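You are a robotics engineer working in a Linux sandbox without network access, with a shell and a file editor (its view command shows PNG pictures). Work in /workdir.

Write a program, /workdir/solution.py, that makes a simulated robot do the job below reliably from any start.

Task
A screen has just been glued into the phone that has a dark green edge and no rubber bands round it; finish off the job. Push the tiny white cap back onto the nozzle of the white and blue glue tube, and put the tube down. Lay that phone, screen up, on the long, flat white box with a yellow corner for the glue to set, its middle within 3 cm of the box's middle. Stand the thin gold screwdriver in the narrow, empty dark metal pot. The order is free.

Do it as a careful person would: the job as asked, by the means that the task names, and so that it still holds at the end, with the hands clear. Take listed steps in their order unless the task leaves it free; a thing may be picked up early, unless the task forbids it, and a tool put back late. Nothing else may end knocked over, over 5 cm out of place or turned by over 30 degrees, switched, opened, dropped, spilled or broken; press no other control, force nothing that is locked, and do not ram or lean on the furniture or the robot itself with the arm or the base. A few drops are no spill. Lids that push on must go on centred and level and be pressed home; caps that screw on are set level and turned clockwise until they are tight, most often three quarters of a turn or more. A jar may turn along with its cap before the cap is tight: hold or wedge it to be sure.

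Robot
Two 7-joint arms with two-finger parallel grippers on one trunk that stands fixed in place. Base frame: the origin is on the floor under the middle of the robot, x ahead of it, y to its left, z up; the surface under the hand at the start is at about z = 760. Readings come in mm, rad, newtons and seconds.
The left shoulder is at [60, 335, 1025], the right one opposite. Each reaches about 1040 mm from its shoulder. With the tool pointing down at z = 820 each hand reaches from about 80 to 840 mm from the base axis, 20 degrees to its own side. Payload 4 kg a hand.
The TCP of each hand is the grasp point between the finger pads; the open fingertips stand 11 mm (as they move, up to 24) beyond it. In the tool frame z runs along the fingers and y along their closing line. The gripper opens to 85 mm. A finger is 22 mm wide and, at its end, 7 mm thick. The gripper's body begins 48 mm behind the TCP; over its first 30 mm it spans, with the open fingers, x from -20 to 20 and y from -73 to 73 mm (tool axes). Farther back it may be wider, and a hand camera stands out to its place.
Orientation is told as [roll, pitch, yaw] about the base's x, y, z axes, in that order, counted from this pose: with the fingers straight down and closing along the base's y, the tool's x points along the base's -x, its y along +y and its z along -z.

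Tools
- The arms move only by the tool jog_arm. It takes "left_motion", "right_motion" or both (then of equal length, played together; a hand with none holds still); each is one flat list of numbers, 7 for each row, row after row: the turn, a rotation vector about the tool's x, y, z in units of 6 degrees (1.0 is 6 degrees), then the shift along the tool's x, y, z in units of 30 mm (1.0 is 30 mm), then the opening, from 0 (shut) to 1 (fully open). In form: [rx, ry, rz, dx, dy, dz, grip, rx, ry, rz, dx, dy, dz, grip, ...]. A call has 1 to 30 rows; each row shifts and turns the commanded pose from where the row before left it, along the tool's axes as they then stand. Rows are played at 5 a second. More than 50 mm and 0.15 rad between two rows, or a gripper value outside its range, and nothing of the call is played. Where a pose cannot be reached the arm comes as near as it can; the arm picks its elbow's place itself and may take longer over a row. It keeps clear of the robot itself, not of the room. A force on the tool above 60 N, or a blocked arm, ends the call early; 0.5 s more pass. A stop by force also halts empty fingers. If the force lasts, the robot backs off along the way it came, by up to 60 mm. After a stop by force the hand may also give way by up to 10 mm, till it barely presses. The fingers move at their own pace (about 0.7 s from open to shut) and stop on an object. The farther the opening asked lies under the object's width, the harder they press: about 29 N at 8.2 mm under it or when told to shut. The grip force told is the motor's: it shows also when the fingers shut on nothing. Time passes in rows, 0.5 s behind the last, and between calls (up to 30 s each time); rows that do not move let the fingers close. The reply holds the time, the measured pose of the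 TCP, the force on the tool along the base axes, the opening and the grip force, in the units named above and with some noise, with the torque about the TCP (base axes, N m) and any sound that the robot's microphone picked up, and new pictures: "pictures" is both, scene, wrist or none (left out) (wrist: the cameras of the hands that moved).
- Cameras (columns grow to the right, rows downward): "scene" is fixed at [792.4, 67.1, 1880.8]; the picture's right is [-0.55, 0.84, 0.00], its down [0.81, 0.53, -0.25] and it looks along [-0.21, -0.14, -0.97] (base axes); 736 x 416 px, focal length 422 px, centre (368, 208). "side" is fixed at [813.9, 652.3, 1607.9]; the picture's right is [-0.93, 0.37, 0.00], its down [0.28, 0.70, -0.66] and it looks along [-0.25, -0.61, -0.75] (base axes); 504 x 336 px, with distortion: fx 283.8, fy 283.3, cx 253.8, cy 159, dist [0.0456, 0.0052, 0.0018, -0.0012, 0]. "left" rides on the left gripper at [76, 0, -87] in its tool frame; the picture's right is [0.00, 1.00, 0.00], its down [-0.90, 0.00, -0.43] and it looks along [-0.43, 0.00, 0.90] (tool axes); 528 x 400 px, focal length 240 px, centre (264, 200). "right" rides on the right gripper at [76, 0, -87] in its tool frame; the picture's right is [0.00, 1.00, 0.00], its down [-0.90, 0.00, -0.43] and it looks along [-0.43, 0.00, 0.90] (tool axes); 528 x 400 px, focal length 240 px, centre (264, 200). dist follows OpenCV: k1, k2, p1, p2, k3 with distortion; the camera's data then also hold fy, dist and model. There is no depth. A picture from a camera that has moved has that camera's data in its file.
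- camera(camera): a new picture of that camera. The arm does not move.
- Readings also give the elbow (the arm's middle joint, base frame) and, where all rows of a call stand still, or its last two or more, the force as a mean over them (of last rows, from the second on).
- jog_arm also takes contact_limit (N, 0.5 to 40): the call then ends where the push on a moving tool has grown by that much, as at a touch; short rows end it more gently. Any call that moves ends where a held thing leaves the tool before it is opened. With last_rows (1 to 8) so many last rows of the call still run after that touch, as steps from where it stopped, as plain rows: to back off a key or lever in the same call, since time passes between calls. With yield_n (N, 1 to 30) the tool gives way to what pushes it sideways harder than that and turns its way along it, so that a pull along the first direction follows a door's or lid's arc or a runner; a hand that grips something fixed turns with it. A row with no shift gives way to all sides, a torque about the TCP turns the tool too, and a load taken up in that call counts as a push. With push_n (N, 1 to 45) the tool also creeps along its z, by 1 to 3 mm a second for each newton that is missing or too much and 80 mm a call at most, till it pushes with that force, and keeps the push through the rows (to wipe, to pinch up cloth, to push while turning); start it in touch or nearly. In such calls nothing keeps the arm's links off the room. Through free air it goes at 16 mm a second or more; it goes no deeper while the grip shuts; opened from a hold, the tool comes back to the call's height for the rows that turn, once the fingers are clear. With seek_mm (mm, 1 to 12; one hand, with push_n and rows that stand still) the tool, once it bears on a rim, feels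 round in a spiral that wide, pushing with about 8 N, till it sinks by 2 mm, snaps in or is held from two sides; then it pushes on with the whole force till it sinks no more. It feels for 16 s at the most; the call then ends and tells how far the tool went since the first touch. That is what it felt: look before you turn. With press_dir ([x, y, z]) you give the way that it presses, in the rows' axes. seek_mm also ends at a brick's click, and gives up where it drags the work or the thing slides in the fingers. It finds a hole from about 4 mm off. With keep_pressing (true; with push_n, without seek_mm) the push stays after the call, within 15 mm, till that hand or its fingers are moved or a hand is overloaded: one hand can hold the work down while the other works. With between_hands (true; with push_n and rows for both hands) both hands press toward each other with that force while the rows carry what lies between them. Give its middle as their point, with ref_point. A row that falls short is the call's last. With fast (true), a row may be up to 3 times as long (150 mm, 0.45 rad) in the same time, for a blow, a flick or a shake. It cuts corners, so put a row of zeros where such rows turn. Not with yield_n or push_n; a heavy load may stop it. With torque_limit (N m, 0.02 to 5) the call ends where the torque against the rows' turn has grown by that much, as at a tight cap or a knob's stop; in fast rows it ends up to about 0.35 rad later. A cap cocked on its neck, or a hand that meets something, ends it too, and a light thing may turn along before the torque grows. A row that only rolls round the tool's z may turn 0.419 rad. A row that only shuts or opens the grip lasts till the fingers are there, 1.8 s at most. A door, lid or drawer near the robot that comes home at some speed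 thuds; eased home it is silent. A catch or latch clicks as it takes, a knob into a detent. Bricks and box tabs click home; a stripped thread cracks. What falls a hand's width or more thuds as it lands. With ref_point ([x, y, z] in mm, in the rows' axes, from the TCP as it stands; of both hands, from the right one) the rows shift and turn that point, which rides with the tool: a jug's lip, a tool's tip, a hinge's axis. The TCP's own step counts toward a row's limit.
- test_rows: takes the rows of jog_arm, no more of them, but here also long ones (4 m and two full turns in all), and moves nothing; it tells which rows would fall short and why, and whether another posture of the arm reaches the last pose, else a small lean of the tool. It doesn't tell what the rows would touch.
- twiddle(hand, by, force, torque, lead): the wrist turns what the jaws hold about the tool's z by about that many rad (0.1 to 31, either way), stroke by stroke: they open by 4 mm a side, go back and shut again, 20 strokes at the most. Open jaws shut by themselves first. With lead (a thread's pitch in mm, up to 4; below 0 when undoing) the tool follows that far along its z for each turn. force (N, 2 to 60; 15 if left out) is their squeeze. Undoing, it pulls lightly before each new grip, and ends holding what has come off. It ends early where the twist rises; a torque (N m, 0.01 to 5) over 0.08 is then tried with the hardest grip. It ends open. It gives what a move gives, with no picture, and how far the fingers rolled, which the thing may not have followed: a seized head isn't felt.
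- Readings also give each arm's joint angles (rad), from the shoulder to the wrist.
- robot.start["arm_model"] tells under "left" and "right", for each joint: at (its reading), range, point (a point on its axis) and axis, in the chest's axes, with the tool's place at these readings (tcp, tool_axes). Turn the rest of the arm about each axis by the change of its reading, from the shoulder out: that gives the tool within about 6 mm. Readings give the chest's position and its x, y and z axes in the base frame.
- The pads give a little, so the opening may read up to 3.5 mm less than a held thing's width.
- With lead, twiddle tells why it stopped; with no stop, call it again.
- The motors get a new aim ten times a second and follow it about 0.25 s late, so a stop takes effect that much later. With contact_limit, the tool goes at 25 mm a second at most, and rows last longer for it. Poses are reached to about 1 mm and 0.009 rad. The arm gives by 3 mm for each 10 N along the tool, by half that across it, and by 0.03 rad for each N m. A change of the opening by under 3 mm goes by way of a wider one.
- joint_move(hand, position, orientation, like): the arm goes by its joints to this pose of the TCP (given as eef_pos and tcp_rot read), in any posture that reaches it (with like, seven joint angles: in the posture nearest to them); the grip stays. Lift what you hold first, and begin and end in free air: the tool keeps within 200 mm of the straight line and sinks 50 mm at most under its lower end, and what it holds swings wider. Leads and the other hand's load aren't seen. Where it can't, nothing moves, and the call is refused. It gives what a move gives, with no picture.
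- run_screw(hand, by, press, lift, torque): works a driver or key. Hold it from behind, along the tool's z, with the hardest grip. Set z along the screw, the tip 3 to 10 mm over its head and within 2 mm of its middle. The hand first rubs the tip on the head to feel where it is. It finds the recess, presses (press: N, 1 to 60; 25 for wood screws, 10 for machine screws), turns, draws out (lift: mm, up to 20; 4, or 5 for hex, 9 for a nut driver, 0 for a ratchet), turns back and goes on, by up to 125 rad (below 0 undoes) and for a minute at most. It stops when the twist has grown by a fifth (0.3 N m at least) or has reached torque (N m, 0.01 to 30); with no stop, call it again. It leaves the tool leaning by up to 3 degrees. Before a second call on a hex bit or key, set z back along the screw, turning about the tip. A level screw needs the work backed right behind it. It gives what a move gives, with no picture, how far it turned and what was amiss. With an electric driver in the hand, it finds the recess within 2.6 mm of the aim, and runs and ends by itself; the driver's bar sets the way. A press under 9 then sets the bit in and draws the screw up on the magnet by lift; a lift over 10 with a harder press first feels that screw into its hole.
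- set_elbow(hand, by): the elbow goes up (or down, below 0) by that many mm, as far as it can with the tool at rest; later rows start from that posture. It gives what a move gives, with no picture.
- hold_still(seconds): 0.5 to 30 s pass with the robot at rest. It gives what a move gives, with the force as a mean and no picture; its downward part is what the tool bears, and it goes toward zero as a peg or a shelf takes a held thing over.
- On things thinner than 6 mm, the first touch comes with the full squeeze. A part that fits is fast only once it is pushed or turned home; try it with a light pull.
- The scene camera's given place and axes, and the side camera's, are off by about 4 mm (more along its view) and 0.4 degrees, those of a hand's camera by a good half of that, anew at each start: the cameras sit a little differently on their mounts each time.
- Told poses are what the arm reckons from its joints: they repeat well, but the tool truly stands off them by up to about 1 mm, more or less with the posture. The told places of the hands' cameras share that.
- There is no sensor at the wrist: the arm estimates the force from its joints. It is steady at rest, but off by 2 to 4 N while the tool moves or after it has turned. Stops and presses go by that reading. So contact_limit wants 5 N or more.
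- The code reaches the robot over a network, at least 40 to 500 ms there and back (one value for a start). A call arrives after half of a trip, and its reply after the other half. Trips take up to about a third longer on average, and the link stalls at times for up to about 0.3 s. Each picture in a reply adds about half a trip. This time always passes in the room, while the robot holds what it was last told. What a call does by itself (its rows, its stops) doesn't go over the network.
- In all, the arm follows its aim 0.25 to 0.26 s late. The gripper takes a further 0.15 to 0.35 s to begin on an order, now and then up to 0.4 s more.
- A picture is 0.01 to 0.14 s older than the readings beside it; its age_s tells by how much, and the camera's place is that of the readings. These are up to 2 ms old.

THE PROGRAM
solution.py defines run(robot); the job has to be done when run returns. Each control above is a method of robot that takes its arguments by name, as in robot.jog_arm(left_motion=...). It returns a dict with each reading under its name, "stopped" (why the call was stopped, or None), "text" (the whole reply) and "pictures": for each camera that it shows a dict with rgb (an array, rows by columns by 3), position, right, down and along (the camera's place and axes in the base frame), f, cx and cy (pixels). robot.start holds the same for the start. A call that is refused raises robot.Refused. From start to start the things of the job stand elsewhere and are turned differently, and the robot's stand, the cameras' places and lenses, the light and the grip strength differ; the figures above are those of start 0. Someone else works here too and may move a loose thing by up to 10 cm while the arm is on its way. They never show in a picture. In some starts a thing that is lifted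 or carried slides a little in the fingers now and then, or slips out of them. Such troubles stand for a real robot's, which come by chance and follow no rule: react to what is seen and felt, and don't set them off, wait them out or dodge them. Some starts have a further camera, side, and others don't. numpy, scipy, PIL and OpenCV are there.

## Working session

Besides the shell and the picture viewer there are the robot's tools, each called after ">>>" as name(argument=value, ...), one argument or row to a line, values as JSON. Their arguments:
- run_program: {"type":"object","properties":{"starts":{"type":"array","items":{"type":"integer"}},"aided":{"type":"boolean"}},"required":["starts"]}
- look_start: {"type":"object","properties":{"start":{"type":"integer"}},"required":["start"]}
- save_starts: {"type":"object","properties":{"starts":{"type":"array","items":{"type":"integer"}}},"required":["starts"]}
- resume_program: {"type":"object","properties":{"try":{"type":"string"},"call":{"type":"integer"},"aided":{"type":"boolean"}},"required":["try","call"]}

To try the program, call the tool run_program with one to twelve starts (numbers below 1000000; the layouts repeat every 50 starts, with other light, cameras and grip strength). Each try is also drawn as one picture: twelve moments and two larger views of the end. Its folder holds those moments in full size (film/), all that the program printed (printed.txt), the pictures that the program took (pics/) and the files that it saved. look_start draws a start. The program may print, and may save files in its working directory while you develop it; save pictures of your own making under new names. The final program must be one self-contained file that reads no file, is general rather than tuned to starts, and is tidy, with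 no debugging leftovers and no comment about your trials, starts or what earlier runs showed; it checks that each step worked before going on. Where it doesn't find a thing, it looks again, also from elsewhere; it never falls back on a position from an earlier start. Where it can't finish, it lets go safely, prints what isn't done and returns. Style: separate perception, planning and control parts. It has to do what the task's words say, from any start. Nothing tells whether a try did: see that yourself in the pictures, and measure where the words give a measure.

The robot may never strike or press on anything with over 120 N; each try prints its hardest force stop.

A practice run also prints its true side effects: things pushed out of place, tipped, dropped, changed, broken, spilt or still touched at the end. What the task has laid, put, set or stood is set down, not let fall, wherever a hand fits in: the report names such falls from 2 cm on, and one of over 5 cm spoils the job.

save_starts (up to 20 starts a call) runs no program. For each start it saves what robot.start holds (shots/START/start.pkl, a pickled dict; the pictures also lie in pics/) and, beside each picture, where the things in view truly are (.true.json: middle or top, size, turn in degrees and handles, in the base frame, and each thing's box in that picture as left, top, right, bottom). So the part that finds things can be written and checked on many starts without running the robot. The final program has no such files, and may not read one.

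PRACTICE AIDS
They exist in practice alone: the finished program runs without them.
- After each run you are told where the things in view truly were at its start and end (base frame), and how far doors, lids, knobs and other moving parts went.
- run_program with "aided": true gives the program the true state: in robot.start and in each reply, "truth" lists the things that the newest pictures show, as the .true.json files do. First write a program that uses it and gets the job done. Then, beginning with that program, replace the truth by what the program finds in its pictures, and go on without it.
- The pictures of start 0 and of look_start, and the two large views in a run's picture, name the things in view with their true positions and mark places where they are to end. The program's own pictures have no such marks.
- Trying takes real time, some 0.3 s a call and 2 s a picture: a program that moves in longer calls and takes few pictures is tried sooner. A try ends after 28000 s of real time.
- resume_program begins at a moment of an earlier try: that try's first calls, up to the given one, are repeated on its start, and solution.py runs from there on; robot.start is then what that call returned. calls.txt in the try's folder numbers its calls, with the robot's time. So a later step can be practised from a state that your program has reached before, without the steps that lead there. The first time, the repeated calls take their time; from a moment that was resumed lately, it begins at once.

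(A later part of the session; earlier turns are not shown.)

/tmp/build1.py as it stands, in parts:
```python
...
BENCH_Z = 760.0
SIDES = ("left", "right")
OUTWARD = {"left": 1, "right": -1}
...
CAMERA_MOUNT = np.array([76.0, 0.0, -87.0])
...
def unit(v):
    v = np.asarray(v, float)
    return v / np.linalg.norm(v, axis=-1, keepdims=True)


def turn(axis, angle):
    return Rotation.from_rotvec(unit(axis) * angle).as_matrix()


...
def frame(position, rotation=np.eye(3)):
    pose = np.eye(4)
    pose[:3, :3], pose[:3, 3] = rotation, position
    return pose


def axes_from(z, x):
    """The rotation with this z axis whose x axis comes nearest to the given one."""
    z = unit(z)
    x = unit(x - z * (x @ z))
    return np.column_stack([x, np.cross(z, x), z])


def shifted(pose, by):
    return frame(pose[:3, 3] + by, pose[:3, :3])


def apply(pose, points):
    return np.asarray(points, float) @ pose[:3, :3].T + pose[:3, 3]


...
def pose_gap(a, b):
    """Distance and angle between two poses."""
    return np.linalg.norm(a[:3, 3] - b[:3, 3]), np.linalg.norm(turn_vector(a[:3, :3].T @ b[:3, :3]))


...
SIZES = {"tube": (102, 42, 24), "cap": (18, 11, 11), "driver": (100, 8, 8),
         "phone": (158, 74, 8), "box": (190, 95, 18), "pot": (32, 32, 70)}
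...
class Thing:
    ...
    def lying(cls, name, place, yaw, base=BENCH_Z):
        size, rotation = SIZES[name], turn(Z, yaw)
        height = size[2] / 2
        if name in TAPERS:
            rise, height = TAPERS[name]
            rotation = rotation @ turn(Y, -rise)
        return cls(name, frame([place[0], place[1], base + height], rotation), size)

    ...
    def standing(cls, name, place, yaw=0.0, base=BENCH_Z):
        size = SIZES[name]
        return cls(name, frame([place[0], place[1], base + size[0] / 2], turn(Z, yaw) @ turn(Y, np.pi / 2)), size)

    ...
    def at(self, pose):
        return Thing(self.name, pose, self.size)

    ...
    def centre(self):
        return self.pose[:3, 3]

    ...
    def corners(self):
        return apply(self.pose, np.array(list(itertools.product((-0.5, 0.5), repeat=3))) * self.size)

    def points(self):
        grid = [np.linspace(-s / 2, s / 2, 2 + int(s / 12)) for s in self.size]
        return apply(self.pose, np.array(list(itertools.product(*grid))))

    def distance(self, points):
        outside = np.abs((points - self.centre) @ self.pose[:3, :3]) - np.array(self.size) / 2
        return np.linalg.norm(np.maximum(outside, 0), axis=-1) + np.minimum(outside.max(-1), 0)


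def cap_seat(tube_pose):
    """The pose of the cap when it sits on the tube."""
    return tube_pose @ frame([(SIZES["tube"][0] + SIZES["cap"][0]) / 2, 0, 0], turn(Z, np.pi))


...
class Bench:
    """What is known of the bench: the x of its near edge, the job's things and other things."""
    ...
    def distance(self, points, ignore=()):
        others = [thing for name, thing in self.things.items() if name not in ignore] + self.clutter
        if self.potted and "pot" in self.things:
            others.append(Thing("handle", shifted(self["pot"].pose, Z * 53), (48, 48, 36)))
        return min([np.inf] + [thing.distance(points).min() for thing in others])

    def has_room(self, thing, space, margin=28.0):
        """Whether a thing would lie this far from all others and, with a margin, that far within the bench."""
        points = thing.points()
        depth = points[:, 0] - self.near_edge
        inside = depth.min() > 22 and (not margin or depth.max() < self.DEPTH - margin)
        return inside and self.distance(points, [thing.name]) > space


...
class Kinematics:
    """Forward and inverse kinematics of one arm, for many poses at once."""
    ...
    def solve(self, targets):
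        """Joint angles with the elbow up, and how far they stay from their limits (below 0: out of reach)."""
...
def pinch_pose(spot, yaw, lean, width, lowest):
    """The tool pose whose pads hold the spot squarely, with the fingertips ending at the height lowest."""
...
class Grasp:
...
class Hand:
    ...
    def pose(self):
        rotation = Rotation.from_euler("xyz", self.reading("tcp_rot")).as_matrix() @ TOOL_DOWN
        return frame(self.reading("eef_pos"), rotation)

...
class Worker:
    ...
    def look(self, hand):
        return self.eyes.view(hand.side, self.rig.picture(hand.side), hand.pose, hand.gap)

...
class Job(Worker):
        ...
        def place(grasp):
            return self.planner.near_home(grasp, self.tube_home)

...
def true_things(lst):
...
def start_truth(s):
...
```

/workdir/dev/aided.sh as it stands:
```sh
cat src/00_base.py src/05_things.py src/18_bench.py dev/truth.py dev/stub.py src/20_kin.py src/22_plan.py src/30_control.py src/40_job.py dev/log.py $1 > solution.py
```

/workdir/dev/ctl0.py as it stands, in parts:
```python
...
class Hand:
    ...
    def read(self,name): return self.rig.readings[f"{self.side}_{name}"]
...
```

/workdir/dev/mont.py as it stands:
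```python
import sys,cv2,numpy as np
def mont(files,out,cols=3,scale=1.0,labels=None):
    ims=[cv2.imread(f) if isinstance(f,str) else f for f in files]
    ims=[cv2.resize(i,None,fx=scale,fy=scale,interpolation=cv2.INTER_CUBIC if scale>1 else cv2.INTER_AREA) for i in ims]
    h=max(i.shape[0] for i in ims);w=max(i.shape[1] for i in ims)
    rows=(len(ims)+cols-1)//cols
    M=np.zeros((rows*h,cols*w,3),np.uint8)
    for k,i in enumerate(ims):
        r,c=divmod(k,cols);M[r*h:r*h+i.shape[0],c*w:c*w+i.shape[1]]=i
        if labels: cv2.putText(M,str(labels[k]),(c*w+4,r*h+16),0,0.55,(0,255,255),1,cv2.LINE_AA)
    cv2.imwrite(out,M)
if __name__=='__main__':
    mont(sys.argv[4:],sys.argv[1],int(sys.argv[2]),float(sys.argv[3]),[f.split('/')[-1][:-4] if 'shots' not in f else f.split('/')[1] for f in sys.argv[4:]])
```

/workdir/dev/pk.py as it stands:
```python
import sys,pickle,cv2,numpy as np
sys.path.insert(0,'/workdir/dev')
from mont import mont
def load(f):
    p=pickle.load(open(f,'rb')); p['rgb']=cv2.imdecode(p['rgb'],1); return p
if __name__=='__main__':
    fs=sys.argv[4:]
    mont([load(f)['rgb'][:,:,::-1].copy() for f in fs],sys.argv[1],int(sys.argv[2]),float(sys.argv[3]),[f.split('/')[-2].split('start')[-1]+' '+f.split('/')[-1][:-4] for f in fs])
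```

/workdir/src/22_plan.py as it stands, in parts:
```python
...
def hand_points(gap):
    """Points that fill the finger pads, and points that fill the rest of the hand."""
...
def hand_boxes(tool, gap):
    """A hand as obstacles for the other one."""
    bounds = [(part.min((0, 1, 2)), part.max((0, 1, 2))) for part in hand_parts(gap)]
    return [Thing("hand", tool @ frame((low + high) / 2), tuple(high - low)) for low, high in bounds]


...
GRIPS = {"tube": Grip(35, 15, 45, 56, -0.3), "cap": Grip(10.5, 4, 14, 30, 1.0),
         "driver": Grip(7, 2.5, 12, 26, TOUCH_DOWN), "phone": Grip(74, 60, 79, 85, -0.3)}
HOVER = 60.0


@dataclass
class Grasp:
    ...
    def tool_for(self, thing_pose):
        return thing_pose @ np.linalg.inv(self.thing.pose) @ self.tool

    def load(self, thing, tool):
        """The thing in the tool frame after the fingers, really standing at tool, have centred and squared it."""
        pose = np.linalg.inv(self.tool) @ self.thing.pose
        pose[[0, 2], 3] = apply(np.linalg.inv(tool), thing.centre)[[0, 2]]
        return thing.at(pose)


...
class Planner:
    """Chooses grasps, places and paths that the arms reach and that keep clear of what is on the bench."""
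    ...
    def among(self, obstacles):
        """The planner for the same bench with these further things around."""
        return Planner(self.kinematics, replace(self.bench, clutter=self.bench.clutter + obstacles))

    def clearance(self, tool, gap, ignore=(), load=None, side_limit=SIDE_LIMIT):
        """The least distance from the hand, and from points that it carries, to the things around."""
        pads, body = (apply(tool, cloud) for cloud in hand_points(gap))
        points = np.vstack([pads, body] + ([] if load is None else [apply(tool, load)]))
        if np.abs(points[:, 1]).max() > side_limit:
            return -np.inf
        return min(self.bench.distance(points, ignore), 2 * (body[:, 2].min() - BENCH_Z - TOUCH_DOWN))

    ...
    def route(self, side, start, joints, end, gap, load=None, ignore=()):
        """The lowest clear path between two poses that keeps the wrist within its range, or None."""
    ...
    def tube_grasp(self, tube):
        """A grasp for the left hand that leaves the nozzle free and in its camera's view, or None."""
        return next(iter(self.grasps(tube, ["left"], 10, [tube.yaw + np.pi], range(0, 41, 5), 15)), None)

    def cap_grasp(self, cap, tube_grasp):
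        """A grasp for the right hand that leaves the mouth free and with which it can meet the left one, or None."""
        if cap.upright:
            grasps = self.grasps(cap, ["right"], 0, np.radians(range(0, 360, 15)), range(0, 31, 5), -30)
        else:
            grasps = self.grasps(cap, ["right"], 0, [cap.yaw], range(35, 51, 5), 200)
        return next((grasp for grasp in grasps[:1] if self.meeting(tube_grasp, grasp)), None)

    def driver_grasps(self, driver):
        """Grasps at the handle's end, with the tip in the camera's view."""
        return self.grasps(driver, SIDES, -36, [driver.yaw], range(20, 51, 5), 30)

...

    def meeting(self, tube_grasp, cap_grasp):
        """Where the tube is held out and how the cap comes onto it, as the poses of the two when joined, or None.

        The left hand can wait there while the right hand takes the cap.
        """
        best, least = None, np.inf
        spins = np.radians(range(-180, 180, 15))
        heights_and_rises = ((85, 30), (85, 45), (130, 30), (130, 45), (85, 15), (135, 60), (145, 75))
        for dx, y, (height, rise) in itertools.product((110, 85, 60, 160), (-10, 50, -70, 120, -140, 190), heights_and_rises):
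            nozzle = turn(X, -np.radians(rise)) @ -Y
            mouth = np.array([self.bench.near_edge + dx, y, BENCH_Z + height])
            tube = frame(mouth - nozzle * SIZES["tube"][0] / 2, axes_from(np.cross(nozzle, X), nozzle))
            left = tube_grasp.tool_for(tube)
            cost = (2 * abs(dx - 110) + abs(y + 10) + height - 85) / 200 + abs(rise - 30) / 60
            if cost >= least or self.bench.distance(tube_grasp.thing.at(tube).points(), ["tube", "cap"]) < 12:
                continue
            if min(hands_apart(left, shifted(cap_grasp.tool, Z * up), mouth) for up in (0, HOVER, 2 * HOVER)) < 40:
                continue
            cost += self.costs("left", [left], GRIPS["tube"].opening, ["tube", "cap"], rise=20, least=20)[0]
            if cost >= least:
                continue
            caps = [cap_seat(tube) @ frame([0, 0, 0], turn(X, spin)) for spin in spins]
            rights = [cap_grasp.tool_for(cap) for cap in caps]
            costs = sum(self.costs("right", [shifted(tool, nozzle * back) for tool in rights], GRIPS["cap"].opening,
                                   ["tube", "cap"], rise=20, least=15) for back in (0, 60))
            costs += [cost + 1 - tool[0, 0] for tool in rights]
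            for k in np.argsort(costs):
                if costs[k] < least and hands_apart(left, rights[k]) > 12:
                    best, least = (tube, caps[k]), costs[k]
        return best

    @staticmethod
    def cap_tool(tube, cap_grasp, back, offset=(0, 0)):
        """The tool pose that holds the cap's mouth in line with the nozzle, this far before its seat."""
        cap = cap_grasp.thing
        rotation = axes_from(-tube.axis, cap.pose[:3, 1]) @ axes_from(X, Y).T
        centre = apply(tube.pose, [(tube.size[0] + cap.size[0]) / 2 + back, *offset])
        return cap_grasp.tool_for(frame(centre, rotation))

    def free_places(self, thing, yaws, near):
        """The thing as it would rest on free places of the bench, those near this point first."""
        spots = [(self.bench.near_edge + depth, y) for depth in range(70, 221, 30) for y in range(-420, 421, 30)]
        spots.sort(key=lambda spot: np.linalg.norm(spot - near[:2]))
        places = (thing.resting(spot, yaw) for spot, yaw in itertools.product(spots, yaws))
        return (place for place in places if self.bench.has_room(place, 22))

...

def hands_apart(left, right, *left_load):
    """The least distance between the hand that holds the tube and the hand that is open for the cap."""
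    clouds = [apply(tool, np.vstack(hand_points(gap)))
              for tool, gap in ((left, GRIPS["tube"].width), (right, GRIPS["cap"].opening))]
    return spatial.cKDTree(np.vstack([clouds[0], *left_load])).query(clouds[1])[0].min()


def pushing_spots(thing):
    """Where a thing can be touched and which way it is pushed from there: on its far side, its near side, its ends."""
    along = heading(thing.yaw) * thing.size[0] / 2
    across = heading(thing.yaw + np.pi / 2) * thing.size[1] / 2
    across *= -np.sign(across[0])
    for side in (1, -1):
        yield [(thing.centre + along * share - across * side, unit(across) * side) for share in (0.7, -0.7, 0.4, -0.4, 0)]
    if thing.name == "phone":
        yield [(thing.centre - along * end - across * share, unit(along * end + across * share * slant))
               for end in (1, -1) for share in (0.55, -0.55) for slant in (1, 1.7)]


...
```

>>> run_program(
  starts=[13,17,18,19,8,10,23,27],
  aided=true,
)

```text
start 13: the program ran to its end; ended at 109 s after 45 calls; force stops 0; side effects: glue tube was pushed out of place; glue tube is still touched; picture: runs/021_start13/film.png
truly, at the start (base frame, mm): glue tube middle [699.0, -111.0, 768.0], turned -90.0 degrees; green phone middle [617.0, 63.0, 764.0], turned -90.0 degrees; screen box middle [831.0, 408.0, 769.0], turned -147.0 degrees; pentalobe screwdriver middle [725.0, 37.0, 764.0], turned -60.0 degrees; steel pot middle [609.0, -282.0, 795.0], turned 65.0 degrees; glue cap middle [680.0, -200.0, 769.0], turned -90.0 degrees; watch display middle [670.0, -330.0, 764.0], turned -90.0 degrees
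truly, at the end (base frame, mm): glue tube middle [681.0, 47.0, 812.0], turned -4.0 degrees; green phone middle [617.0, 63.0, 764.0], turned -90.0 degrees; screen box middle [831.0, 408.0, 769.0], turned -147.0 degrees; pentalobe screwdriver middle [725.0, 37.0, 764.0], turned -60.0 degrees; steel pot middle [609.0, -282.0, 795.0], turned 65.0 degrees; watch display middle [670.0, -330.0, 764.0], turned -90.0 degrees; board brush middle [700.0, -550.0, 766.0], turned 0.0 degrees
truly, parts that move: booster volt dial turns from 0 (shut) to 270 (open) degrees: 0 at the start, 0 to 0 on the way, 0 at the end; solder sucker plunger slides from 0 (shut) to 24 (open) mm: -0 at the start, -0 to -0 on the way, -0 at the end
ANGLE 8 light 0
CRASH ValueError('stop')

start 17: the program ran to its end; ended at 102 s after 42 calls; force stops 0; side effects: glue tube was pushed out of place; glue tube is still touched; glue tube/cap is still touched; picture: runs/021_start17/film.png
truly, at the start (base frame, mm): glue tube middle [699.0, -111.0, 768.0], turned -90.0 degrees; green phone middle [769.0, 74.0, 764.0], turned -90.0 degrees; screen box middle [656.0, 321.0, 769.0], turned 43.0 degrees; pentalobe screwdriver middle [645.0, 40.0, 764.0], turned -174.0 degrees; steel pot middle [730.0, -223.0, 795.0], turned 67.0 degrees; glue cap middle [680.0, -200.0, 769.0], turned -90.0 degrees
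truly, at the end (base frame, mm): glue tube middle [679.0, 33.0, 820.0], turned -4.0 degrees; green phone middle [769.0, 74.0, 764.0], turned -90.0 degrees; screen box middle [656.0, 321.0, 769.0], turned 43.0 degrees; pentalobe screwdriver middle [645.0, 40.0, 764.0], turned -174.0 degrees; steel pot middle [730.0, -223.0, 795.0], turned 67.0 degrees; glue cap middle [680.0, -66.0, 878.0], turned -70.0 degrees; watch display middle [670.0, -330.0, 764.0], turned -90.0 degrees; phone pouch middle [987.0, -320.0, 767.0], turned -87.0 degrees; used tissue middle [1076.0, -185.0, 766.0], its own corners [[1077.0, -142.0, 765.0], [1037.0, -203.0, 760.0], [1084.0, -223.0, 773.0], [1112.0, -173.0, 777.0]], 93% lying open; solder sucker plunger middle [968.0, -384.0, 772.0], slid to -0.0 (shut 0.0, open 24.0)
truly, parts that move: solder sucker plunger slides from 0 (shut) to 24 (open) mm: -0 at the start, -0 to -0 on the way, -0 at the end
ANGLE 12 light 0
the cap would not snap onto the nozzle
CRASH ValueError('stop')

start 18: the program ran to its end; ended at 102 s after 43 calls; force stops 0; side effects: glue tube was pushed out of place; glue tube is still touched; glue tube/cap is still touched; picture: runs/021_start18/film.png
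truly, at the start (base frame, mm): glue tube middle [699.0, -111.0, 768.0], turned -90.0 degrees; green phone middle [723.0, 234.0, 764.0], turned -90.0 degrees; screen box middle [692.0, 419.0, 769.0], turned -167.0 degrees; pentalobe screwdriver middle [620.0, 136.0, 764.0], turned 67.0 degrees; steel pot middle [837.0, -86.0, 795.0], turned -85.0 degrees
truly, at the end (base frame, mm): glue tube middle [681.0, 34.0, 818.0], turned -7.0 degrees; green phone middle [723.0, 234.0, 764.0], turned -90.0 degrees; screen box middle [692.0, 419.0, 769.0], turned -167.0 degrees; pentalobe screwdriver middle [620.0, 136.0, 764.0], turned 67.0 degrees; steel pot middle [837.0, -86.0, 795.0], turned -85.0 degrees; glue cap middle [679.0, -62.0, 882.0], turned -90.0 degrees; watch display middle [670.0, -330.0, 764.0], turned -90.0 degrees; phone pouch middle [987.0, -320.0, 767.0], turned -87.0 degrees; used tissue middle [1076.0, -185.0, 766.0], its own corners [[1077.0, -142.0, 765.0], [1037.0, -203.0, 760.0], [1084.0, -223.0, 773.0], [1112.0, -173.0, 777.0]], 93% lying open; solder sucker plunger middle [968.0, -384.0, 772.0], slid to -0.0 (shut 0.0, open 24.0)
truly, parts that move: solder sucker plunger slides from 0 (shut) to 24 (open) mm: -0 at the start, -0 to -0 on the way, -0 at the end
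ANGLE 16 light 0
the cap would not snap onto the nozzle
CRASH ValueError('stop')

start 19: the program ran to its end; ended at 93 s after 42 calls; force stops 0; side effects: glue tube was pushed out of place; glue tube is still touched; glue tube/cap is still touched; picture: runs/021_start19/film.png
truly, at the start (base frame, mm): glue tube middle [699.0, -111.0, 768.0], turned -90.0 degrees; green phone middle [726.0, 16.0, 764.0], turned -90.0 degrees; screen box middle [682.0, 257.0, 769.0], turned -87.0 degrees; pentalobe screwdriver middle [816.0, -148.0, 764.0], turned 6.0 degrees; steel pot middle [593.0, -106.0, 795.0], turned -59.0 degrees
truly, at the end (base frame, mm): glue tube middle [679.0, 33.0, 820.0], turned -3.0 degrees; green phone middle [726.0, 16.0, 764.0], turned -90.0 degrees; screen box middle [682.0, 257.0, 769.0], turned -87.0 degrees; pentalobe screwdriver middle [816.0, -148.0, 764.0], turned 6.0 degrees; steel pot middle [593.0, -106.0, 795.0], turned -59.0 degrees; glue cap middle [680.0, -66.0, 881.0], turned -89.0 degrees; phone pouch middle [987.0, -320.0, 767.0], turned -87.0 degrees; used tissue middle [1076.0, -185.0, 766.0], its own corners [[1077.0, -142.0, 765.0], [1037.0, -203.0, 760.0], [1084.0, -223.0, 773.0], [1112.0, -173.0, 777.0]], 93% lying open; solder sucker plunger middle [968.0, -384.0, 772.0], slid to -0.0 (shut 0.0, open 24.0)
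truly, parts that move: solder sucker plunger slides from 0 (shut) to 24 (open) mm: -0 at the start, -0 to -0 on the way, -0 at the end
ANGLE 20 light 0
the cap would not snap onto the nozzle
CRASH ValueError('stop')

start 8: the program ran to its end; ended at 123 s after 45 calls; force stops 0; side effects: glue tube was pushed out of place; glue tube is still touched; picture: runs/021_start8/film.png
truly, at the start (base frame, mm): glue tube middle [650.0, -61.0, 768.0], turned -90.0 degrees; green phone middle [754.0, 295.0, 764.0], turned -90.0 degrees; screen box middle [593.0, 412.0, 769.0], turned -80.0 degrees; pentalobe screwdriver middle [558.0, 97.0, 764.0], turned -74.0 degrees; steel pot middle [749.0, -45.0, 795.0], turned 81.0 degrees; glue cap middle [630.0, -150.0, 769.0], turned -90.0 degrees; watch display middle [620.0, -280.0, 764.0], turned -90.0 degrees
truly, at the end (base frame, mm): glue tube middle [629.0, 47.0, 813.0], turned -3.0 degrees; green phone middle [754.0, 295.0, 764.0], turned -90.0 degrees; screen box middle [593.0, 412.0, 769.0], turned -80.0 degrees; pentalobe screwdriver middle [558.0, 97.0, 764.0], turned -74.0 degrees; steel pot middle [749.0, -45.0, 795.0], turned 81.0 degrees; glue cap middle [629.0, -6.0, 842.0], turned -89.0 degrees; board brush middle [650.0, -500.0, 766.0], turned 0.0 degrees; watch display middle [620.0, -280.0, 764.0], turned -90.0 degrees; camera parts box middle [700.0, -625.0, 772.0], turned -10.0 degrees; used tissue middle [1026.0, -135.0, 766.0], its own corners [[1027.0, -92.0, 765.0], [987.0, -153.0, 760.0], [1034.0, -173.0, 773.0], [1062.0, -123.0, 777.0]], 93% lying open; phone pouch middle [937.0, -270.0, 767.0], turned -87.0 degrees
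truly, parts that move: solder sucker plunger slides from 0 (shut) to 24 (open) mm: -0 at the start, -0 to -0 on the way, -0 at the end
ANGLE 0 light 7.8
CRASH ValueError('stop')

start 10: the program ran to its end; ended at 105 s after 47 calls; force stops 0; side effects: glue tube was pushed out of place; glue tube is still touched; picture: runs/021_start10/film.png
truly, at the start (base frame, mm): glue tube middle [649.0, -161.0, 768.0], turned -90.0 degrees; green phone middle [777.0, 117.0, 764.0], turned -90.0 degrees; screen box middle [708.0, 303.0, 769.0], turned 4.0 degrees; pentalobe screwdriver middle [558.0, 81.0, 764.0], turned -173.0 degrees; steel pot middle [539.0, -342.0, 795.0], turned 60.0 degrees; glue cap middle [630.0, -250.0, 769.0], turned -90.0 degrees; watch display middle [620.0, -380.0, 764.0], turned -90.0 degrees
truly, at the end (base frame, mm): glue tube middle [633.0, 45.0, 810.0], turned -11.0 degrees; green phone middle [777.0, 117.0, 764.0], turned -90.0 degrees; screen box middle [708.0, 303.0, 769.0], turned 4.0 degrees; pentalobe screwdriver middle [558.0, 81.0, 764.0], turned -173.0 degrees; steel pot middle [539.0, -342.0, 795.0], turned 60.0 degrees; glue cap middle [631.0, -7.0, 840.0], turned -86.0 degrees; watch display middle [620.0, -380.0, 764.0], turned -90.0 degrees; board brush middle [650.0, -600.0, 766.0], turned 0.0 degrees
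truly, parts that move: booster volt dial turns from 0 (shut) to 270 (open) degrees: 0 at the start, 0 to 0 on the way, 0 at the end
ANGLE 0 light 7.8
CRASH ValueError('stop')

start 23: the program ran to its end; ended at 83 s after 25 calls; force stops 0; side effects: glue tube/cap is still touched; picture: runs/021_start23/film.png
truly, at the start (base frame, mm): glue tube middle [749.0, -111.0, 768.0], turned -90.0 degrees; green phone middle [848.0, 32.0, 764.0], turned -90.0 degrees; screen box middle [710.0, 456.0, 769.0], turned -173.0 degrees; pentalobe screwdriver middle [865.0, -119.0, 764.0], turned 7.0 degrees; steel pot middle [701.0, -402.0, 795.0], turned 105.0 degrees
truly, at the end (base frame, mm): glue tube middle [749.0, -111.0, 768.0], turned -90.0 degrees; green phone middle [848.0, 32.0, 764.0], turned -90.0 degrees; screen box middle [710.0, 456.0, 769.0], turned -173.0 degrees; pentalobe screwdriver middle [865.0, -119.0, 764.0], turned 7.0 degrees; steel pot middle [701.0, -402.0, 795.0], turned 105.0 degrees; glue cap middle [729.0, -200.0, 804.0], turned -90.0 degrees; watch display middle [720.0, -330.0, 764.0], turned -90.0 degrees; phone pouch middle [1037.0, -320.0, 767.0], turned -87.0 degrees; solder sucker plunger middle [1018.0, -384.0, 772.0], slid to -0.0 (shut 0.0, open 24.0); board brush middle [750.0, -550.0, 766.0], turned 0.0 degrees; soldering iron cord middle [1066.0, -366.0, 794.0]; air hose middle [1049.0, -445.0, 780.0]; used tissue middle [1126.0, -185.0, 766.0], its own corners [[1127.0, -142.0, 765.0], [1087.0, -203.0, 760.0], [1134.0, -223.0, 773.0], [1162.0, -173.0, 777.0]], 93% lying open; charging port board middle [1124.0, -275.0, 766.0], turned -14.0 degrees; solder sucker middle [1117.0, -394.0, 772.0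], turned 174.0 degrees; chip card middle [1155.0, -279.0, 801.0], turned -20.0 degrees
truly, parts that move: solder sucker plunger slides from 0 (shut) to 24 (open) mm: -0 at the start, -0 to -0 on the way, -0 at the end
ANGLE 0 light 7.8
the cap was not found
CRASH ValueError('stop')

start 27: the program ran to its end; ended at 76 s after 24 calls; force stops 0; side effects: glue tube/cap is still touched; picture: runs/021_start27/film.png
truly, at the start (base frame, mm): glue tube middle [750.0, -111.0, 768.0], turned -90.0 degrees; green phone middle [877.0, 79.0, 764.0], turned -90.0 degrees; screen box middle [812.0, 423.0, 769.0], turned -71.0 degrees; pentalobe screwdriver middle [742.0, 25.0, 764.0], turned -90.0 degrees; steel pot middle [662.0, -390.0, 795.0], turned 77.0 degrees
truly, at the end (base frame, mm): glue tube middle [750.0, -111.0, 768.0], turned -90.0 degrees; green phone middle [877.0, 79.0, 764.0], turned -90.0 degrees; screen box middle [812.0, 423.0, 769.0], turned -71.0 degrees; pentalobe screwdriver middle [742.0, 25.0, 764.0], turned -90.0 degrees; steel pot middle [662.0, -390.0, 795.0], turned 77.0 degrees; glue cap middle [731.0, -199.0, 804.0], turned -90.0 degrees; watch display middle [720.0, -330.0, 764.0], turned -90.0 degrees; phone pouch middle [1037.0, -320.0, 767.0], turned -87.0 degrees; solder sucker plunger middle [1018.0, -384.0, 772.0], slid to -0.0 (shut 0.0, open 24.0); board brush middle [750.0, -549.0, 766.0], turned 0.0 degrees; soldering iron cord middle [1066.0, -366.0, 794.0]; air hose middle [1049.0, -445.0, 780.0]; used tissue middle [1126.0, -185.0, 766.0], its own corners [[1127.0, -142.0, 765.0], [1087.0, -203.0, 760.0], [1134.0, -223.0, 773.0], [1162.0, -173.0, 777.0]], 93% lying open; charging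 port board middle [1124.0, -274.0, 766.0], turned -14.0 degrees; solder sucker middle [1117.0, -394.0, 772.0], turned 174.0 degrees; chip card middle [1155.0, -279.0, 801.0], turned -20.0 degrees
truly, parts that move: booster volt dial turns from 0 (shut) to 270 (open) degrees: 0 at the start, 0 to 0 on the way, 0 at the end; solder sucker plunger slides from 0 (shut) to 24 (open) mm: -0 at the start, -0 to -0 on the way, -0 at the end
ANGLE 0 light 7.8
the cap was not found
CRASH ValueError('stop')
```

```bash
cd /workdir; for s in 13 17; do echo == $s; sed -n '/^ANGLE/,/^HOLDS [TF]/p' runs/021_start$s/log.txt | grep -v "pic " | sed -e 's/q \[[^]]*\]//; s/F \[[^]]*\]//' | cut -c1-140 | head -5; done; for s in 8 10; do echo == $s;  sed -n '/^PICK cap/,/^HOLDS [TF]/p' runs/021_start$s/log.txt | grep -v "pic " | sed -e 's/q \[[^]]*\]//; s/F \[[^]]*\]//' | cut -c1-140 | tail -n +6; done; for s in 23 27; do echo == $s; grep -A20 "= edge" runs/021_start$s/log.txt | grep -v "pic " | sed -e 's/q \[[^]]*\]//; s/F \[[^]]*\]//' | cut -c1-160; done
```

```text
== 13
ANGLE 8 17.72659589954992
  87 r jog_ [677.8 -58.3 877. ] gap 10.7    [tube [-0. -0.  0.] y-4.0 t60] [cap [-1. -0. -0.] y-90.0 t51]
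  89 r jog_ [677.7 -45.  868.5] gap 10.7    [tube [-0. -0.  0.] y-4.0 t60] [cap [ 0. -0. -1.] y-91.0 t52]
  92 r jog_ [681.1 -16.  852.6] gap 10.7    [tube [-0. -1. -0.] y-4.0 t59] [cap [-0. -0. -1.] y-90.0 t55] heard: snap stopped in row 9 (righ
HOLDS 
== 17
ANGLE 12 12.536442025428908
  89 r jog_ [677.7 -56.8 877.5] gap 10.8    [tube [-0. -0. -1.] y-4.0 t60] [cap [ 0.  1. -0.] y-70.0 t47]
  91 r jog_ [678.6 -44.3 870.5] gap 10.8    [tube [-0. -0. -1.] y-4.0 t60] [cap [ 0.  0. -0.] y-71.0 t47]
  94 r jog_ [681.8 -17.1 853.6] gap 10.8    [tube [-0. -0. -1.] y-2.0 t62] [cap [ 0.  0. -0.] y-70.0 t48] stopped in row 9 (right hand): the
HOLDS 
== 8
  87 r jog_ [ 629.5 -150.1  785.6] gap 29.6    [tube [ 0.  0. -1.] y-4.0 t60]
  89 r jog_ [ 629.6 -150.1  785.8] gap 10.9    [tube [ 0.  0. -1.] y-4.0 t60]
GRIP 24.7
  92 r jog_ [ 629.4 -150.3  819.9] gap 10.9    [tube [ 0.  0. -1.] y-4.0 t60] [cap [ 1. -0. -1.] y-90.0 t1]
     . find_held cap [ 629. -150.  803.] err [-0.9 -0.3 -0.9] yaw -0/-0 tilt 90/1 0.37
  96 r jog_ [628.8 -86.1 889.4] gap 10.9    [tube [ 0. -1. -1.] y-4.0 t60] [cap [ 1.  0. -2.] y-89.0 t61]
     . find_held tube [627.  34. 819.] err [-0.4 -0.4 -0.8] yaw -90/-94 tilt 30/60 0.44
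ANGLE 0 29.60770977153939
  99 r jog_ [627.9 -60.7 874.7] gap 10.9    [tube [-1. -1. -1.] y-4.0 t60] [cap [ 1.  0. -1.] y-89.0 t61]
  101 r jog_ [628.  -48.5 867.1] gap 10.9    [tube [-1.  0. -1.] y-4.0 t60] [cap [ 2. -0. -2.] y-89.0 t60]
  104 r jog_ [628.6 -20.4 850.5] gap 10.9    [tube [-1. -0. -0.] y-3.0 t61] [cap [ 1.  0. -2.] y-89.0 t61] heard: snap stopped in row 9 (rig
HOLDS 
  106 r jog_ [627.5 -22.9 852.2] gap 10.9    [tube [-1. -0.  0.] y-3.0 t61] [cap [ 2. -0. -1.] y-89.0 t61]
  108 r jog_ [628.  -20.4 850.9] gap 10.9    [tube [-1. -0. -0.] y-3.0 t61] [cap [ 2.  0. -1.] y-89.0 t61]
HOLDS True ['snap']
== 10
  78 r jog_ [ 630.2 -249.4  785. ] gap 30.0    [tube [-3.  1.  3.] y-11.0 t60]
  80 r jog_ [ 630.3 -249.4  785.2] gap 10.8    [tube [-3.  1.  3.] y-11.0 t60]
GRIP 23.8
  82 r jog_ [ 629.8 -249.3  820.2] gap 10.8    [tube [-3.  1.  3.] y-11.0 t60] [cap [ 1. -0.  0.] y-90.0 t1]
     . find_held cap [ 629. -249.  804.] err [-0.6 -0.3 -0. ] yaw -0/-0 tilt 90/1 0.43
  85 r jog_ [628.9 -84.7 888.3] gap 11.2    [tube [-3.  1.  3.] y-11.0 t60] [cap [-0. -0. -0.] y-88.0 t52]
     . find_held tube [630.  35. 819.] err [-1.   2.7  2.4] yaw -90/-101 tilt 30/60 0.35
ANGLE 0 20.72518490407102
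  87 r jog_ [626.1 -56.5 874.7] gap 11.2    [tube [-2. -0. -3.] y-11.0 t60] [cap [0. 0. 0.] y-89.0 t49]
  88 r jog_ [627.5 -44.5 866.6] gap 11.2    [tube [-2.  1. -3.] y-11.0 t60] [cap [-0.  0.  0.] y-89.0 t49]
  91 r jog_ [629.8 -19.9 849.7] gap 10.8    [tube [-1.  0. -3.] y-11.0 t60] [cap [ 0.  0. -0.] y-85.0 t57] heard: snap stopped in row 8 (rig
HOLDS 
  92 r jog_ [628.7 -22.9 851.7] gap 10.8    [tube [-2.  0. -2.] y-11.0 t60] [cap [-1.  0. -0.] y-86.0 t57]
  94 r jog_ [629.2 -20.2 849.8] gap 10.8    [tube [-2.  1. -3.] y-11.0 t60] [cap [ 0.  1. -1.] y-86.0 t57]
HOLDS True ['snap']
== 23
   = edge 619.0 capped False potted False missing [] clutter 3 mount {'left': [0.4, -1.0, -2.8], 'right': [1.0, 1.0, 3.6]}
   = box [712. 457. 769.] err [1.6 0.5 0. ] yaw 7/-173 tilt 0/0
   = phone [848.  32. 764.] err [0.4 0.  0. ] yaw 90/-90 tilt 0/0
   = tube [ 750. -111.  768.] err [0.9 0.2 0. ] yaw 180/-180 tilt 6/84
   = pot [ 700. -402.  795.] err [-0.9  0.2  0. ] yaw -0/105 tilt 0/0
   = driver [ 865. -119.  764.] err [ 0.2 -0.4  0. ] yaw -173/-173 tilt 0/0
   = cap [ 730. -200.  769.] err [0.  0.2 0. ] yaw -0/-0 tilt 90/0
CAP_TUBE 
PICK cap right lean 15
  73 r jog_ [ 730.2 -205.   847.5] gap 29.6   
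     . find_again cap [ 729. -199.  769.] err [-1.1  0.8  0. ] yaw -0/-0 tilt 90/0 0.98 0.46 0.0
  75 r jog_ [ 728.7 -204.5  812.2] gap 29.6   
     . find_again cap [ 729. -199.  769.] err [-1.1  0.6  0. ] yaw -0/-0 tilt 90/0 0.98 0.46 0.0
  78 r jog_ [ 729.1 -204.2  787.4] gap 29.6   
  80 r jog_ [ 729.1 -204.2  787.7] gap 10.4   
GRIP 20.3
  83 r jog_ [ 728.6 -204.5  822.8] gap 10.4    [cap [-0.  0.  0.] y-90.0 t0]
TROUBLE the cap was not found
Traceback (most recent call last):
== 27
   = edge 619.0 capped False potted False missing [] clutter 4 mount {'left': [-0.8, -0.2, -1.0], 'right': [-1.4, -0.2, 1.2]}
   = box [814. 423. 769.] err [2.5 0.2 0. ] yaw 110/-71 tilt 0/0
   = phone [877.  79. 764.] err [-0.4  0.   0. ] yaw 90/-90 tilt 0/0
   = tube [ 749. -111.  768.] err [-0.9  0.3  0. ] yaw -180/-180 tilt 6/84
   = pot [ 663. -390.  795.] err [ 0.9 -0.4  0. ] yaw -0/77 tilt 0/0
   = driver [741.  27. 764.] err [-1.   1.5  0. ] yaw 89/90 tilt 0/0
   = cap [ 730. -199.  769.] err [-0.1  0.6  0. ] yaw -0/-0 tilt 90/0
CAP_TUBE 
PICK cap right lean 15
  68 r jog_ [ 730.3 -204.7  847.4] gap 30.1   
     . find_again cap [ 731. -200.  769.] err [0.9 0.2 0. ] yaw -0/-0 tilt 90/0 0.98 0.44 0.0
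  70 r jog_ [ 730.7 -205.4  812. ] gap 30.1   
     . find_again cap [ 731. -200.  769.] err [0.9 0.1 0. ] yaw -0/-0 tilt 90/0 0.98 0.43 0.0
  72 r jog_ [ 731.1 -205.4  787.6] gap 30.1   
  74 r jog_ [ 731.1 -205.4  787.7] gap 10.2   
GRIP 21.0
  76 r jog_ [ 731.2 -204.7  822.5] gap 10.2    [cap [ 0. -0. -0.] y-90.0 t1]
TROUBLE the cap was not found
Traceback (most recent call last):
```

```bash
cd /workdir
cp -r src /tmp/src_0730
python3 - <<'E'
import re
s=open('src/22_plan.py').read()
a=s.index('    def cap_grasp(self, cap, tube_grasp):'); b=s.index('    def driver_grasps(')
s=s[:a]+'''    def capping(self, cap, tube_grasp):
        """A grasp for the right hand that leaves the cap's mouth free, and the meeting that follows it, or None."""
        if cap.upright:
            choices = [self.grasps(cap, ["right"], 0, np.radians(range(0, 360, 15)), range(0, 31, 5), -30)]
        else:
            choices = [self.grasps(cap, ["right"], -4.5, [cap.yaw + off], (0, 5, -5), 0) for off in (0, np.pi)]
        for grasps in choices:
            if grasps and (meeting := self.meeting(tube_grasp, grasps[0])):
                return grasps[0], *meeting
        return None

'''+s[b:]
a=s.index('    def meeting(self, tube_grasp, cap_grasp):'); b=s.index('    def free_places(')
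s=s[:a]+'''    def meeting(self, tube_grasp, cap_grasp):
        """Where the cap is pushed onto the tube, as the poses of the two when joined, or None.

        It is as low, as far from the bench's edges and as near to where the cap is taken as can be.
        """
        strains, tubes, caps = stances(tube_grasp, cap_grasp)
        cap_y, ignore = cap_grasp.thing.centre[1], ["tube", "cap"]
        places = sorted(((abs(depth - 120) + abs(y - cap_y) / 3 + height) / 120, self.bench.near_edge + depth, y, BENCH_Z + height)
                        for depth in (60, 90, 120, 160) for y in range(-200, 241, 55) for height in (50, 85, 130)
                        if np.hypot(self.bench.near_edge + depth - cap_grasp.thing.centre[0], y - cap_y) > 90)
        best, least = None, np.inf
        for remoteness, *mouth in places:
            move = frame(mouth)
            costs = strains + remoteness
            for side, grasp, poses, back in (("left", tube_grasp, tubes, 0), ("right", cap_grasp, caps, 0),
                                             ("right", cap_grasp, caps, STANDOFF)):
                if (hopeful := costs < least - 0.2).any():
                    tools = grasp.tool_for(move @ poses[hopeful] @ frame([-back, 0, 0]))
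                    costs[hopeful] += self.costs(side, tools, GRIPS[grasp.thing.name].opening, ignore, rise=20, least=15)
            for k in np.argsort(costs)[:20]:
                if costs[k] < least - 0.2 and self.can_meet(tube_grasp, move @ tubes[k], cap_grasp, move @ caps[k]):
                    best, least = (move @ tubes[k], move @ caps[k]), costs[k]
        return best

    def can_meet(self, tube_grasp, tube_pose, cap_grasp, cap_pose):
        """Whether the left hand can wait with the tube while the right one takes the cap and brings it, staying low."""
        tube, lifted = tube_grasp.thing.at(tube_pose), shifted(cap_grasp.tool, Z * 35)
        if min(self.bench.distance(tube.points(), ["tube", "cap"]), tube.corners()[:, 2].min() - BENCH_Z) < 12:
            return False
        planner = self.among([tube, *hand_boxes(tube_grasp.tool_for(tube_pose), GRIPS["tube"].width)])
        if min(planner.clearance(shifted(lifted, Z * up), GRIPS["cap"].opening, self.bench.things) for up in (0, 80, 160)) < 35:
            return False
        end = cap_grasp.tool_for(cap_pose @ frame([-STANDOFF, 0, 0]))
        path = planner.route("right", lifted, self.kinematics["right"].solve(lifted)[0][0], end, GRIPS["cap"].opening,
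                             apply(np.linalg.inv(cap_grasp.tool), cap_grasp.thing.points()), ["tube", "cap"])
        return path is not None and max(pose[2, 3] for pose in path) < max(lifted[2, 3], end[2, 3]) + 45

    @staticmethod
    def cap_tool(tube, cap_grasp, back, offset=(0, 0)):
        """The tool pose that holds the cap's mouth in line with the nozzle, this far before its seat.

        The offset runs across the nozzle: along the finger pads, and from pad to pad.
        """
        cap = cap_grasp.thing
        rotation = axes_from(-tube.axis, cap.pose[:3, 1]) @ axes_from(X, Y).T
        tool = cap_grasp.tool_for(frame(tube.front + tube.axis * (cap.size[0] / 2 + back), rotation))
        return shifted(tool, np.cross(tube.axis, tool[:3, 1]) * offset[0] + tool[:3, 1] * offset[1])

'''+s[b:]
a=s.index('def hands_apart('); b=s.index('def pushing_spots(')
s=s[:a]+'''def strain(side, tools):
    """How awkward tool poses are: tilted, pointing back or outward, the camera not looking down past the fingers."""
    camera_side, along = tools[..., :3, 0], tools[..., :3, 2]
    sight = tools[..., :3, :3] @ unit(Z * 18 - CAMERA_MOUNT)
    return (0.4 * np.arccos(-along[..., 2].clip(-1, 1)) ** 2 + 1.5 * np.maximum(-along[..., 0], 0) - 0.3 * along[..., 0]
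            + np.maximum(OUTWARD[side] * along[..., 1], 0) + 1 + sight[..., 2] + 0.2 * (1 - camera_side[..., 0]))


def stances(tube_grasp, cap_grasp):
    """The easiest ways to hold the tube and the cap joined at the origin with the hands apart.

    Returns their strains, the tube's poses and the cap's poses.
    """
    spins = np.array([frame([0, 0, 0], turn(X, angle)) for angle in np.radians(range(0, 360, 15))])
    tube = frame([-SIZES["tube"][0] / 2, 0, 0])
    left = spatial.cKDTree(apply(tube_grasp.tool_for(tube), np.vstack(hand_points(GRIPS["tube"].width))))
    right = np.vstack(hand_points(GRIPS["cap"].opening))
    seats = np.array([seat for seat in cap_seat(tube) @ spins
                      if left.query(apply(cap_grasp.tool_for(seat), right))[0].min() > 18]).reshape(-1, 4, 4)
    turns = np.concatenate([frame([0, 0, 0], turn(Z, yaw) @ turn(Y, -rise)) @ spins
                            for yaw in np.radians(range(0, 360, 30)) for rise in np.radians([0, 15, 30, 45])])
    tubes, caps = np.repeat(turns @ tube, len(seats), 0), (turns[:, None] @ seats).reshape(-1, 4, 4)
    strains = strain("left", tube_grasp.tool_for(tubes)) + strain("right", cap_grasp.tool_for(caps))
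    easiest = np.argsort(strains)[:240:2]
    return strains[easiest], tubes[easiest], caps[easiest]


'''+s[b:]
s=s.replace("HOVER = 60.0\n","HOVER = 60.0\n# How far before its seat the cap is held for a last look.\nSTANDOFF = 50.0\n")
open('src/22_plan.py','w').write(s)
E
cat > dev/tm.py <<'E'
exec(open('/workdir/dev/pe.py').read())
def setup(s):
    st=pickle.load(open(f'/workdir/shots/{s}/start.pkl','rb'))
    chest=frame(st["chest position"],np.array(st["chest axes"]).T)
    kin={side:Kinematics(st["arm_model"][side],chest) for side in SIDES}
    lst,o=start_truth(s); th,cl=true_things(lst)
    b=Bench(519+o[0],th,cl); return Planner(kin,b),b
def desc(pl,tg,res):
    g,tube,cap=res; L=tg.tool_for(tube); R=g.tool_for(cap); m=apply(tube,[51,0,0])
    ang=lambda T:f"tilt {np.degrees(np.arccos(-T[2,2])):.0f} to {np.degrees(np.arctan2(T[1,2],T[0,2])):.0f} sight {np.degrees(np.arccos(-(T[:3,:3]@unit(Z*18-CAMERA_MOUNT))[2])):.0f}"
    return f"mouth {(m-[pl.bench.near_edge,0,760]).round()} carry {np.linalg.norm(m-g.thing.centre):.0f} turn {np.degrees(pose_gap(g.tool,R)[1]):.0f} noz {np.degrees(np.arctan2(tube[1,0],tube[0,0])):.0f}/{np.degrees(np.arcsin(tube[2,0])):.0f} L {ang(L)} R {ang(R)} lean {np.degrees(np.arccos(min(1,-g.tool[2,2]))):.0f}"
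if __name__=='__main__':
    mode=sys.argv[1]
    for s in eval(sys.argv[2]):
        pl,b=setup(s); tg=pl.tube_grasp(b['tube']); rng=np.random.default_rng(s)
        if not tg: print(s,'no tube grasp'); continue
        if mode=='lie':
            c0=b['cap'].centre
            while True:
                c=Thing.lying('cap',c0[:2]+rng.normal(size=2)*[30,60],rng.uniform(0,6.28))
                if b.has_room(c,15,0): break
            b.things['cap']=c
        t=time.time(); res=pl.capping(b['cap'],tg); 
        print(s,f"{b.near_edge:.0f} cap {b['cap'].centre[:2].round()} {np.degrees(b['cap'].yaw):.0f} {time.time()-t:.0f}s",res and desc(pl,tg,res),flush=True)
E
export OMP_NUM_THREADS=1 OPENBLAS_NUM_THREADS=1; (timeout 500 python3 dev/tm.py stand "[0,2,6,8,13,23,27,18]" > /tmp/o1 2>&1 & timeout 500 python3 dev/tm.py lie "[0,2,6,8,13,23,27,18]" > /tmp/o2 2>&1; wait); cat /tmp/o1 /tmp/o2
```

```text
0 519 cap [ 630. -150.] -0 0s None
2 619 cap [ 730. -200.] -0 0s None
6 519 cap [ 630. -250.] -0 0s None
8 519 cap [ 630. -150.] -0 0s None
13 569 cap [ 680. -200.] -0 0s None
23 619 cap [ 730. -200.] -0 0s None
27 619 cap [ 730. -200.] -0 0s None
18 569 cap [ 680. -200.] -0 0s None
0 519 cap [ 634. -158.] 15 2s mouth [ 90. -35.  85.] carry 149 turn 90 noz 180/0 L tilt 90 to -69 sight 90 R tilt 90 to 97 sight 90 lean 0
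2 619 cap [ 736. -231.] -67 0s None
6 519 cap [ 647. -239.] -8 2s mouth [120. -90.  85.] carry 170 turn 91 noz 180/0 L tilt 90 to -64 sight 90 R tilt 90 to 97 sight 90 lean 0
8 519 cap [ 578. -230.] 115 41s None
13 569 cap [ 735. -385.] -68 32s None
23 619 cap [ 747. -187.] 46 0s None
27 619 cap [ 692. -228.] 65 0s None
18 569 cap [ 667. -268.] 101 29s None
```

```bash
cd /workdir; cat > /tmp/t.py <<'E'
__name__='x'; exec(open('/workdir/dev/tm.py').read())
pl,b=setup(0); tb=b['tube']
def dist(tg,cg):
    tube=frame([-51,0,0]); left=spatial.cKDTree(apply(tg.tool_for(tube),np.vstack(hand_points(35)))); right=np.vstack(hand_points(11))
    return [int(left.query(apply(cg.tool_for(cap_seat(tube)@frame([0,0,0],turn(X,a))),right))[0].min()) for a in np.radians(range(0,181,15))]
def G(t,along,yaw,lean,w): return Grasp('left',pinch_pose(t.centre+t.axis*along,yaw,np.radians(lean),w,760),t,0)
for al in (10,0,-10):
  for tl in (0,15,35):
    tg=G(tb,al,tb.yaw+np.pi,tl,35); c=Thing.lying('cap',[630,-150],0); s=Thing.standing('cap',[630,-150])
    print(al,tl,'mouthcam',dist(tg,G(c,-4.5,0,0,10)),'tipcam',dist(tg,G(c,-4.5,np.pi,0,10))[4:10],'stand',dist(tg,G(s,0,0,0,10))[::2],'stand15',dist(tg,G(s,0,0,15,10))[::2])
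E
python3 /tmp/t.py
```

```text
10 0 mouthcam [1, 1, 1, 1, 0, 2, 8, 13, 21, 22, 23, 26, 30] tipcam [0, 2, 8, 13, 21, 22] stand [25, 25, 27, 25, 27, 25, 25] stand15 [29, 29, 28, 25, 28, 26, 26]
10 15 mouthcam [0, 1, 1, 1, 1, 2, 3, 5, 15, 20, 21, 21, 23] tipcam [1, 2, 3, 5, 15, 20] stand [17, 19, 19, 17, 19, 19, 17] stand15 [21, 22, 20, 18, 20, 19, 18]
10 35 mouthcam [0, 1, 1, 0, 1, 2, 2, 3, 7, 13, 14, 14, 15] tipcam [1, 2, 2, 3, 7, 13] stand [10, 4, 1, 5, 1, 4, 10] stand15 [12, 13, 5, 6, 2, 3, 4]
0 0 mouthcam [0, 1, 1, 1, 3, 8, 17, 22, 28, 32, 33, 35, 38] tipcam [3, 8, 17, 22, 28, 32] stand [34, 34, 35, 33, 35, 34, 34] stand15 [38, 38, 36, 34, 36, 34, 34]
0 15 mouthcam [0, 0, 0, 1, 2, 2, 6, 13, 20, 29, 29, 29, 31] tipcam [2, 2, 6, 13, 20, 29] stand [25, 26, 27, 25, 27, 26, 25] stand15 [30, 30, 27, 25, 26, 26, 26]
0 35 mouthcam [1, 0, 1, 0, 1, 1, 1, 6, 11, 19, 19, 20, 22] tipcam [1, 1, 1, 6, 11, 19] stand [16, 5, 2, 6, 2, 5, 16] stand15 [20, 16, 8, 5, 2, 2, 6]
-10 0 mouthcam [0, 0, 1, 1, 6, 18, 27, 31, 36, 42, 43, 44, 47] tipcam [6, 18, 27, 31, 36, 42] stand [43, 43, 43, 42, 43, 43, 43] stand15 [48, 47, 45, 43, 44, 43, 43]
-10 15 mouthcam [0, 1, 1, 2, 2, 3, 14, 22, 27, 35, 38, 38, 39] tipcam [2, 3, 14, 22, 27, 35] stand [34, 34, 35, 34, 35, 34, 34] stand15 [39, 38, 36, 34, 31, 32, 35]
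-10 35 mouthcam [2, 1, 1, 1, 2, 2, 4, 12, 20, 27, 27, 29, 30] tipcam [2, 2, 4, 12, 20, 27] stand [18, 8, 7, 10, 7, 8, 18] stand15 [27, 16, 11, 9, 4, 5, 8]
```

```bash
cd /workdir; sed -i 's/right))\[0\].min() > 18\]/right))[0].min() > 12]/; s/self.grasps(tube, \["left"\], 10, \[tube.yaw + np.pi\], range(0, 41, 5), 15)/self.grasps(tube, ["left"], -5, [tube.yaw + np.pi], range(0, 41, 5), 0)/' src/22_plan.py
sed -i 's/print(s,f"{b.near_edge/print(s,f"tl {np.degrees(np.arccos(-tg.tool[2,2])):.0f} {b.near_edge/' dev/tm.py
export OMP_NUM_THREADS=1 OPENBLAS_NUM_THREADS=1; (timeout 500 python3 dev/tm.py stand "[0,2,6,8,13,23,27,18]" > /tmp/o1 2>&1 & timeout 500 python3 dev/tm.py lie "[0,2,6,8,13,23,27,18]" > /tmp/o2 2>&1; wait); cat /tmp/o1 /tmp/o2
```

```text
0 tl 5 519 cap [ 630. -150.] -0 0s mouth [120. -35.  50.] carry 122 turn 102 noz -90/15 L tilt 4 to -90 sight 40 R tilt 75 to 90 sight 41 lean 0
2 tl 30 619 cap [ 730. -200.] -0 2s mouth [120. -35.  85.] carry 182 turn 66 noz -150/30 L tilt 26 to -39 sight 41 R tilt 60 to 30 sight 24 lean 0
6 tl 20 519 cap [ 630. -250.] -0 2s mouth [120. -90.  85.] carry 177 turn 74 noz -120/30 L tilt 14 to -43 sight 42 R tilt 60 to 60 sight 26 lean 0
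8 tl 5 519 cap [ 630. -150.] -0 1s mouth [120. -35.  50.] carry 122 turn 76 noz -120/15 L tilt 4 to -120 sight 40 R tilt 75 to 60 sight 52 lean 0
13 tl 20 569 cap [ 680. -200.] -0 1s mouth [120. -90.  85.] carry 134 turn 74 noz -120/30 L tilt 14 to -43 sight 42 R tilt 60 to 60 sight 26 lean 0
23 tl 30 619 cap [ 730. -200.] -0 1s mouth [120. -35.  85.] carry 182 turn 66 noz -150/30 L tilt 26 to -39 sight 41 R tilt 60 to 30 sight 24 lean 0
27 tl 30 619 cap [ 730. -200.] -0 1s mouth [120. -35.  85.] carry 182 turn 66 noz -150/30 L tilt 26 to -39 sight 41 R tilt 60 to 30 sight 24 lean 0
18 tl 20 569 cap [ 680. -200.] -0 1s mouth [120. -90.  85.] carry 134 turn 74 noz -120/30 L tilt 14 to -43 sight 42 R tilt 60 to 60 sight 26 lean 0
0 tl 5 519 cap [ 634. -158.] 15 0s mouth [120. -35.  50.] carry 131 turn 61 noz 180/0 L tilt 32 to -69 sight 38 R tilt 60 to 98 sight 69 lean 0
2 tl 30 619 cap [ 736. -231.] -67 3s mouth [120. -35.  85.] carry 212 turn 72 noz 150/0 L tilt 66 to -80 sight 60 R tilt 60 to 68 sight 69 lean 0
6 tl 20 519 cap [ 647. -239.] -8 2s mouth [120. -35.  50.] carry 209 turn 61 noz 180/0 L tilt 63 to -61 sight 60 R tilt 60 to 98 sight 69 lean 0
8 tl 5 519 cap [ 578. -230.] 115 54s None
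13 tl 20 569 cap [ 735. -385.] -68 46s None
23 tl 30 619 cap [ 747. -187.] 46 3s mouth [120. -35.  85.] carry 172 turn 91 noz 150/0 L tilt 66 to -80 sight 60 R tilt 60 to 62 sight 67 lean 5
27 tl 30 619 cap [ 692. -228.] 65 2s mouth [120. -35.  85.] carry 214 turn 106 noz 150/0 L tilt 66 to -80 sight 60 R tilt 60 to 68 sight 69 lean 0
18 tl 20 569 cap [ 667. -268.] 101 40s None
```

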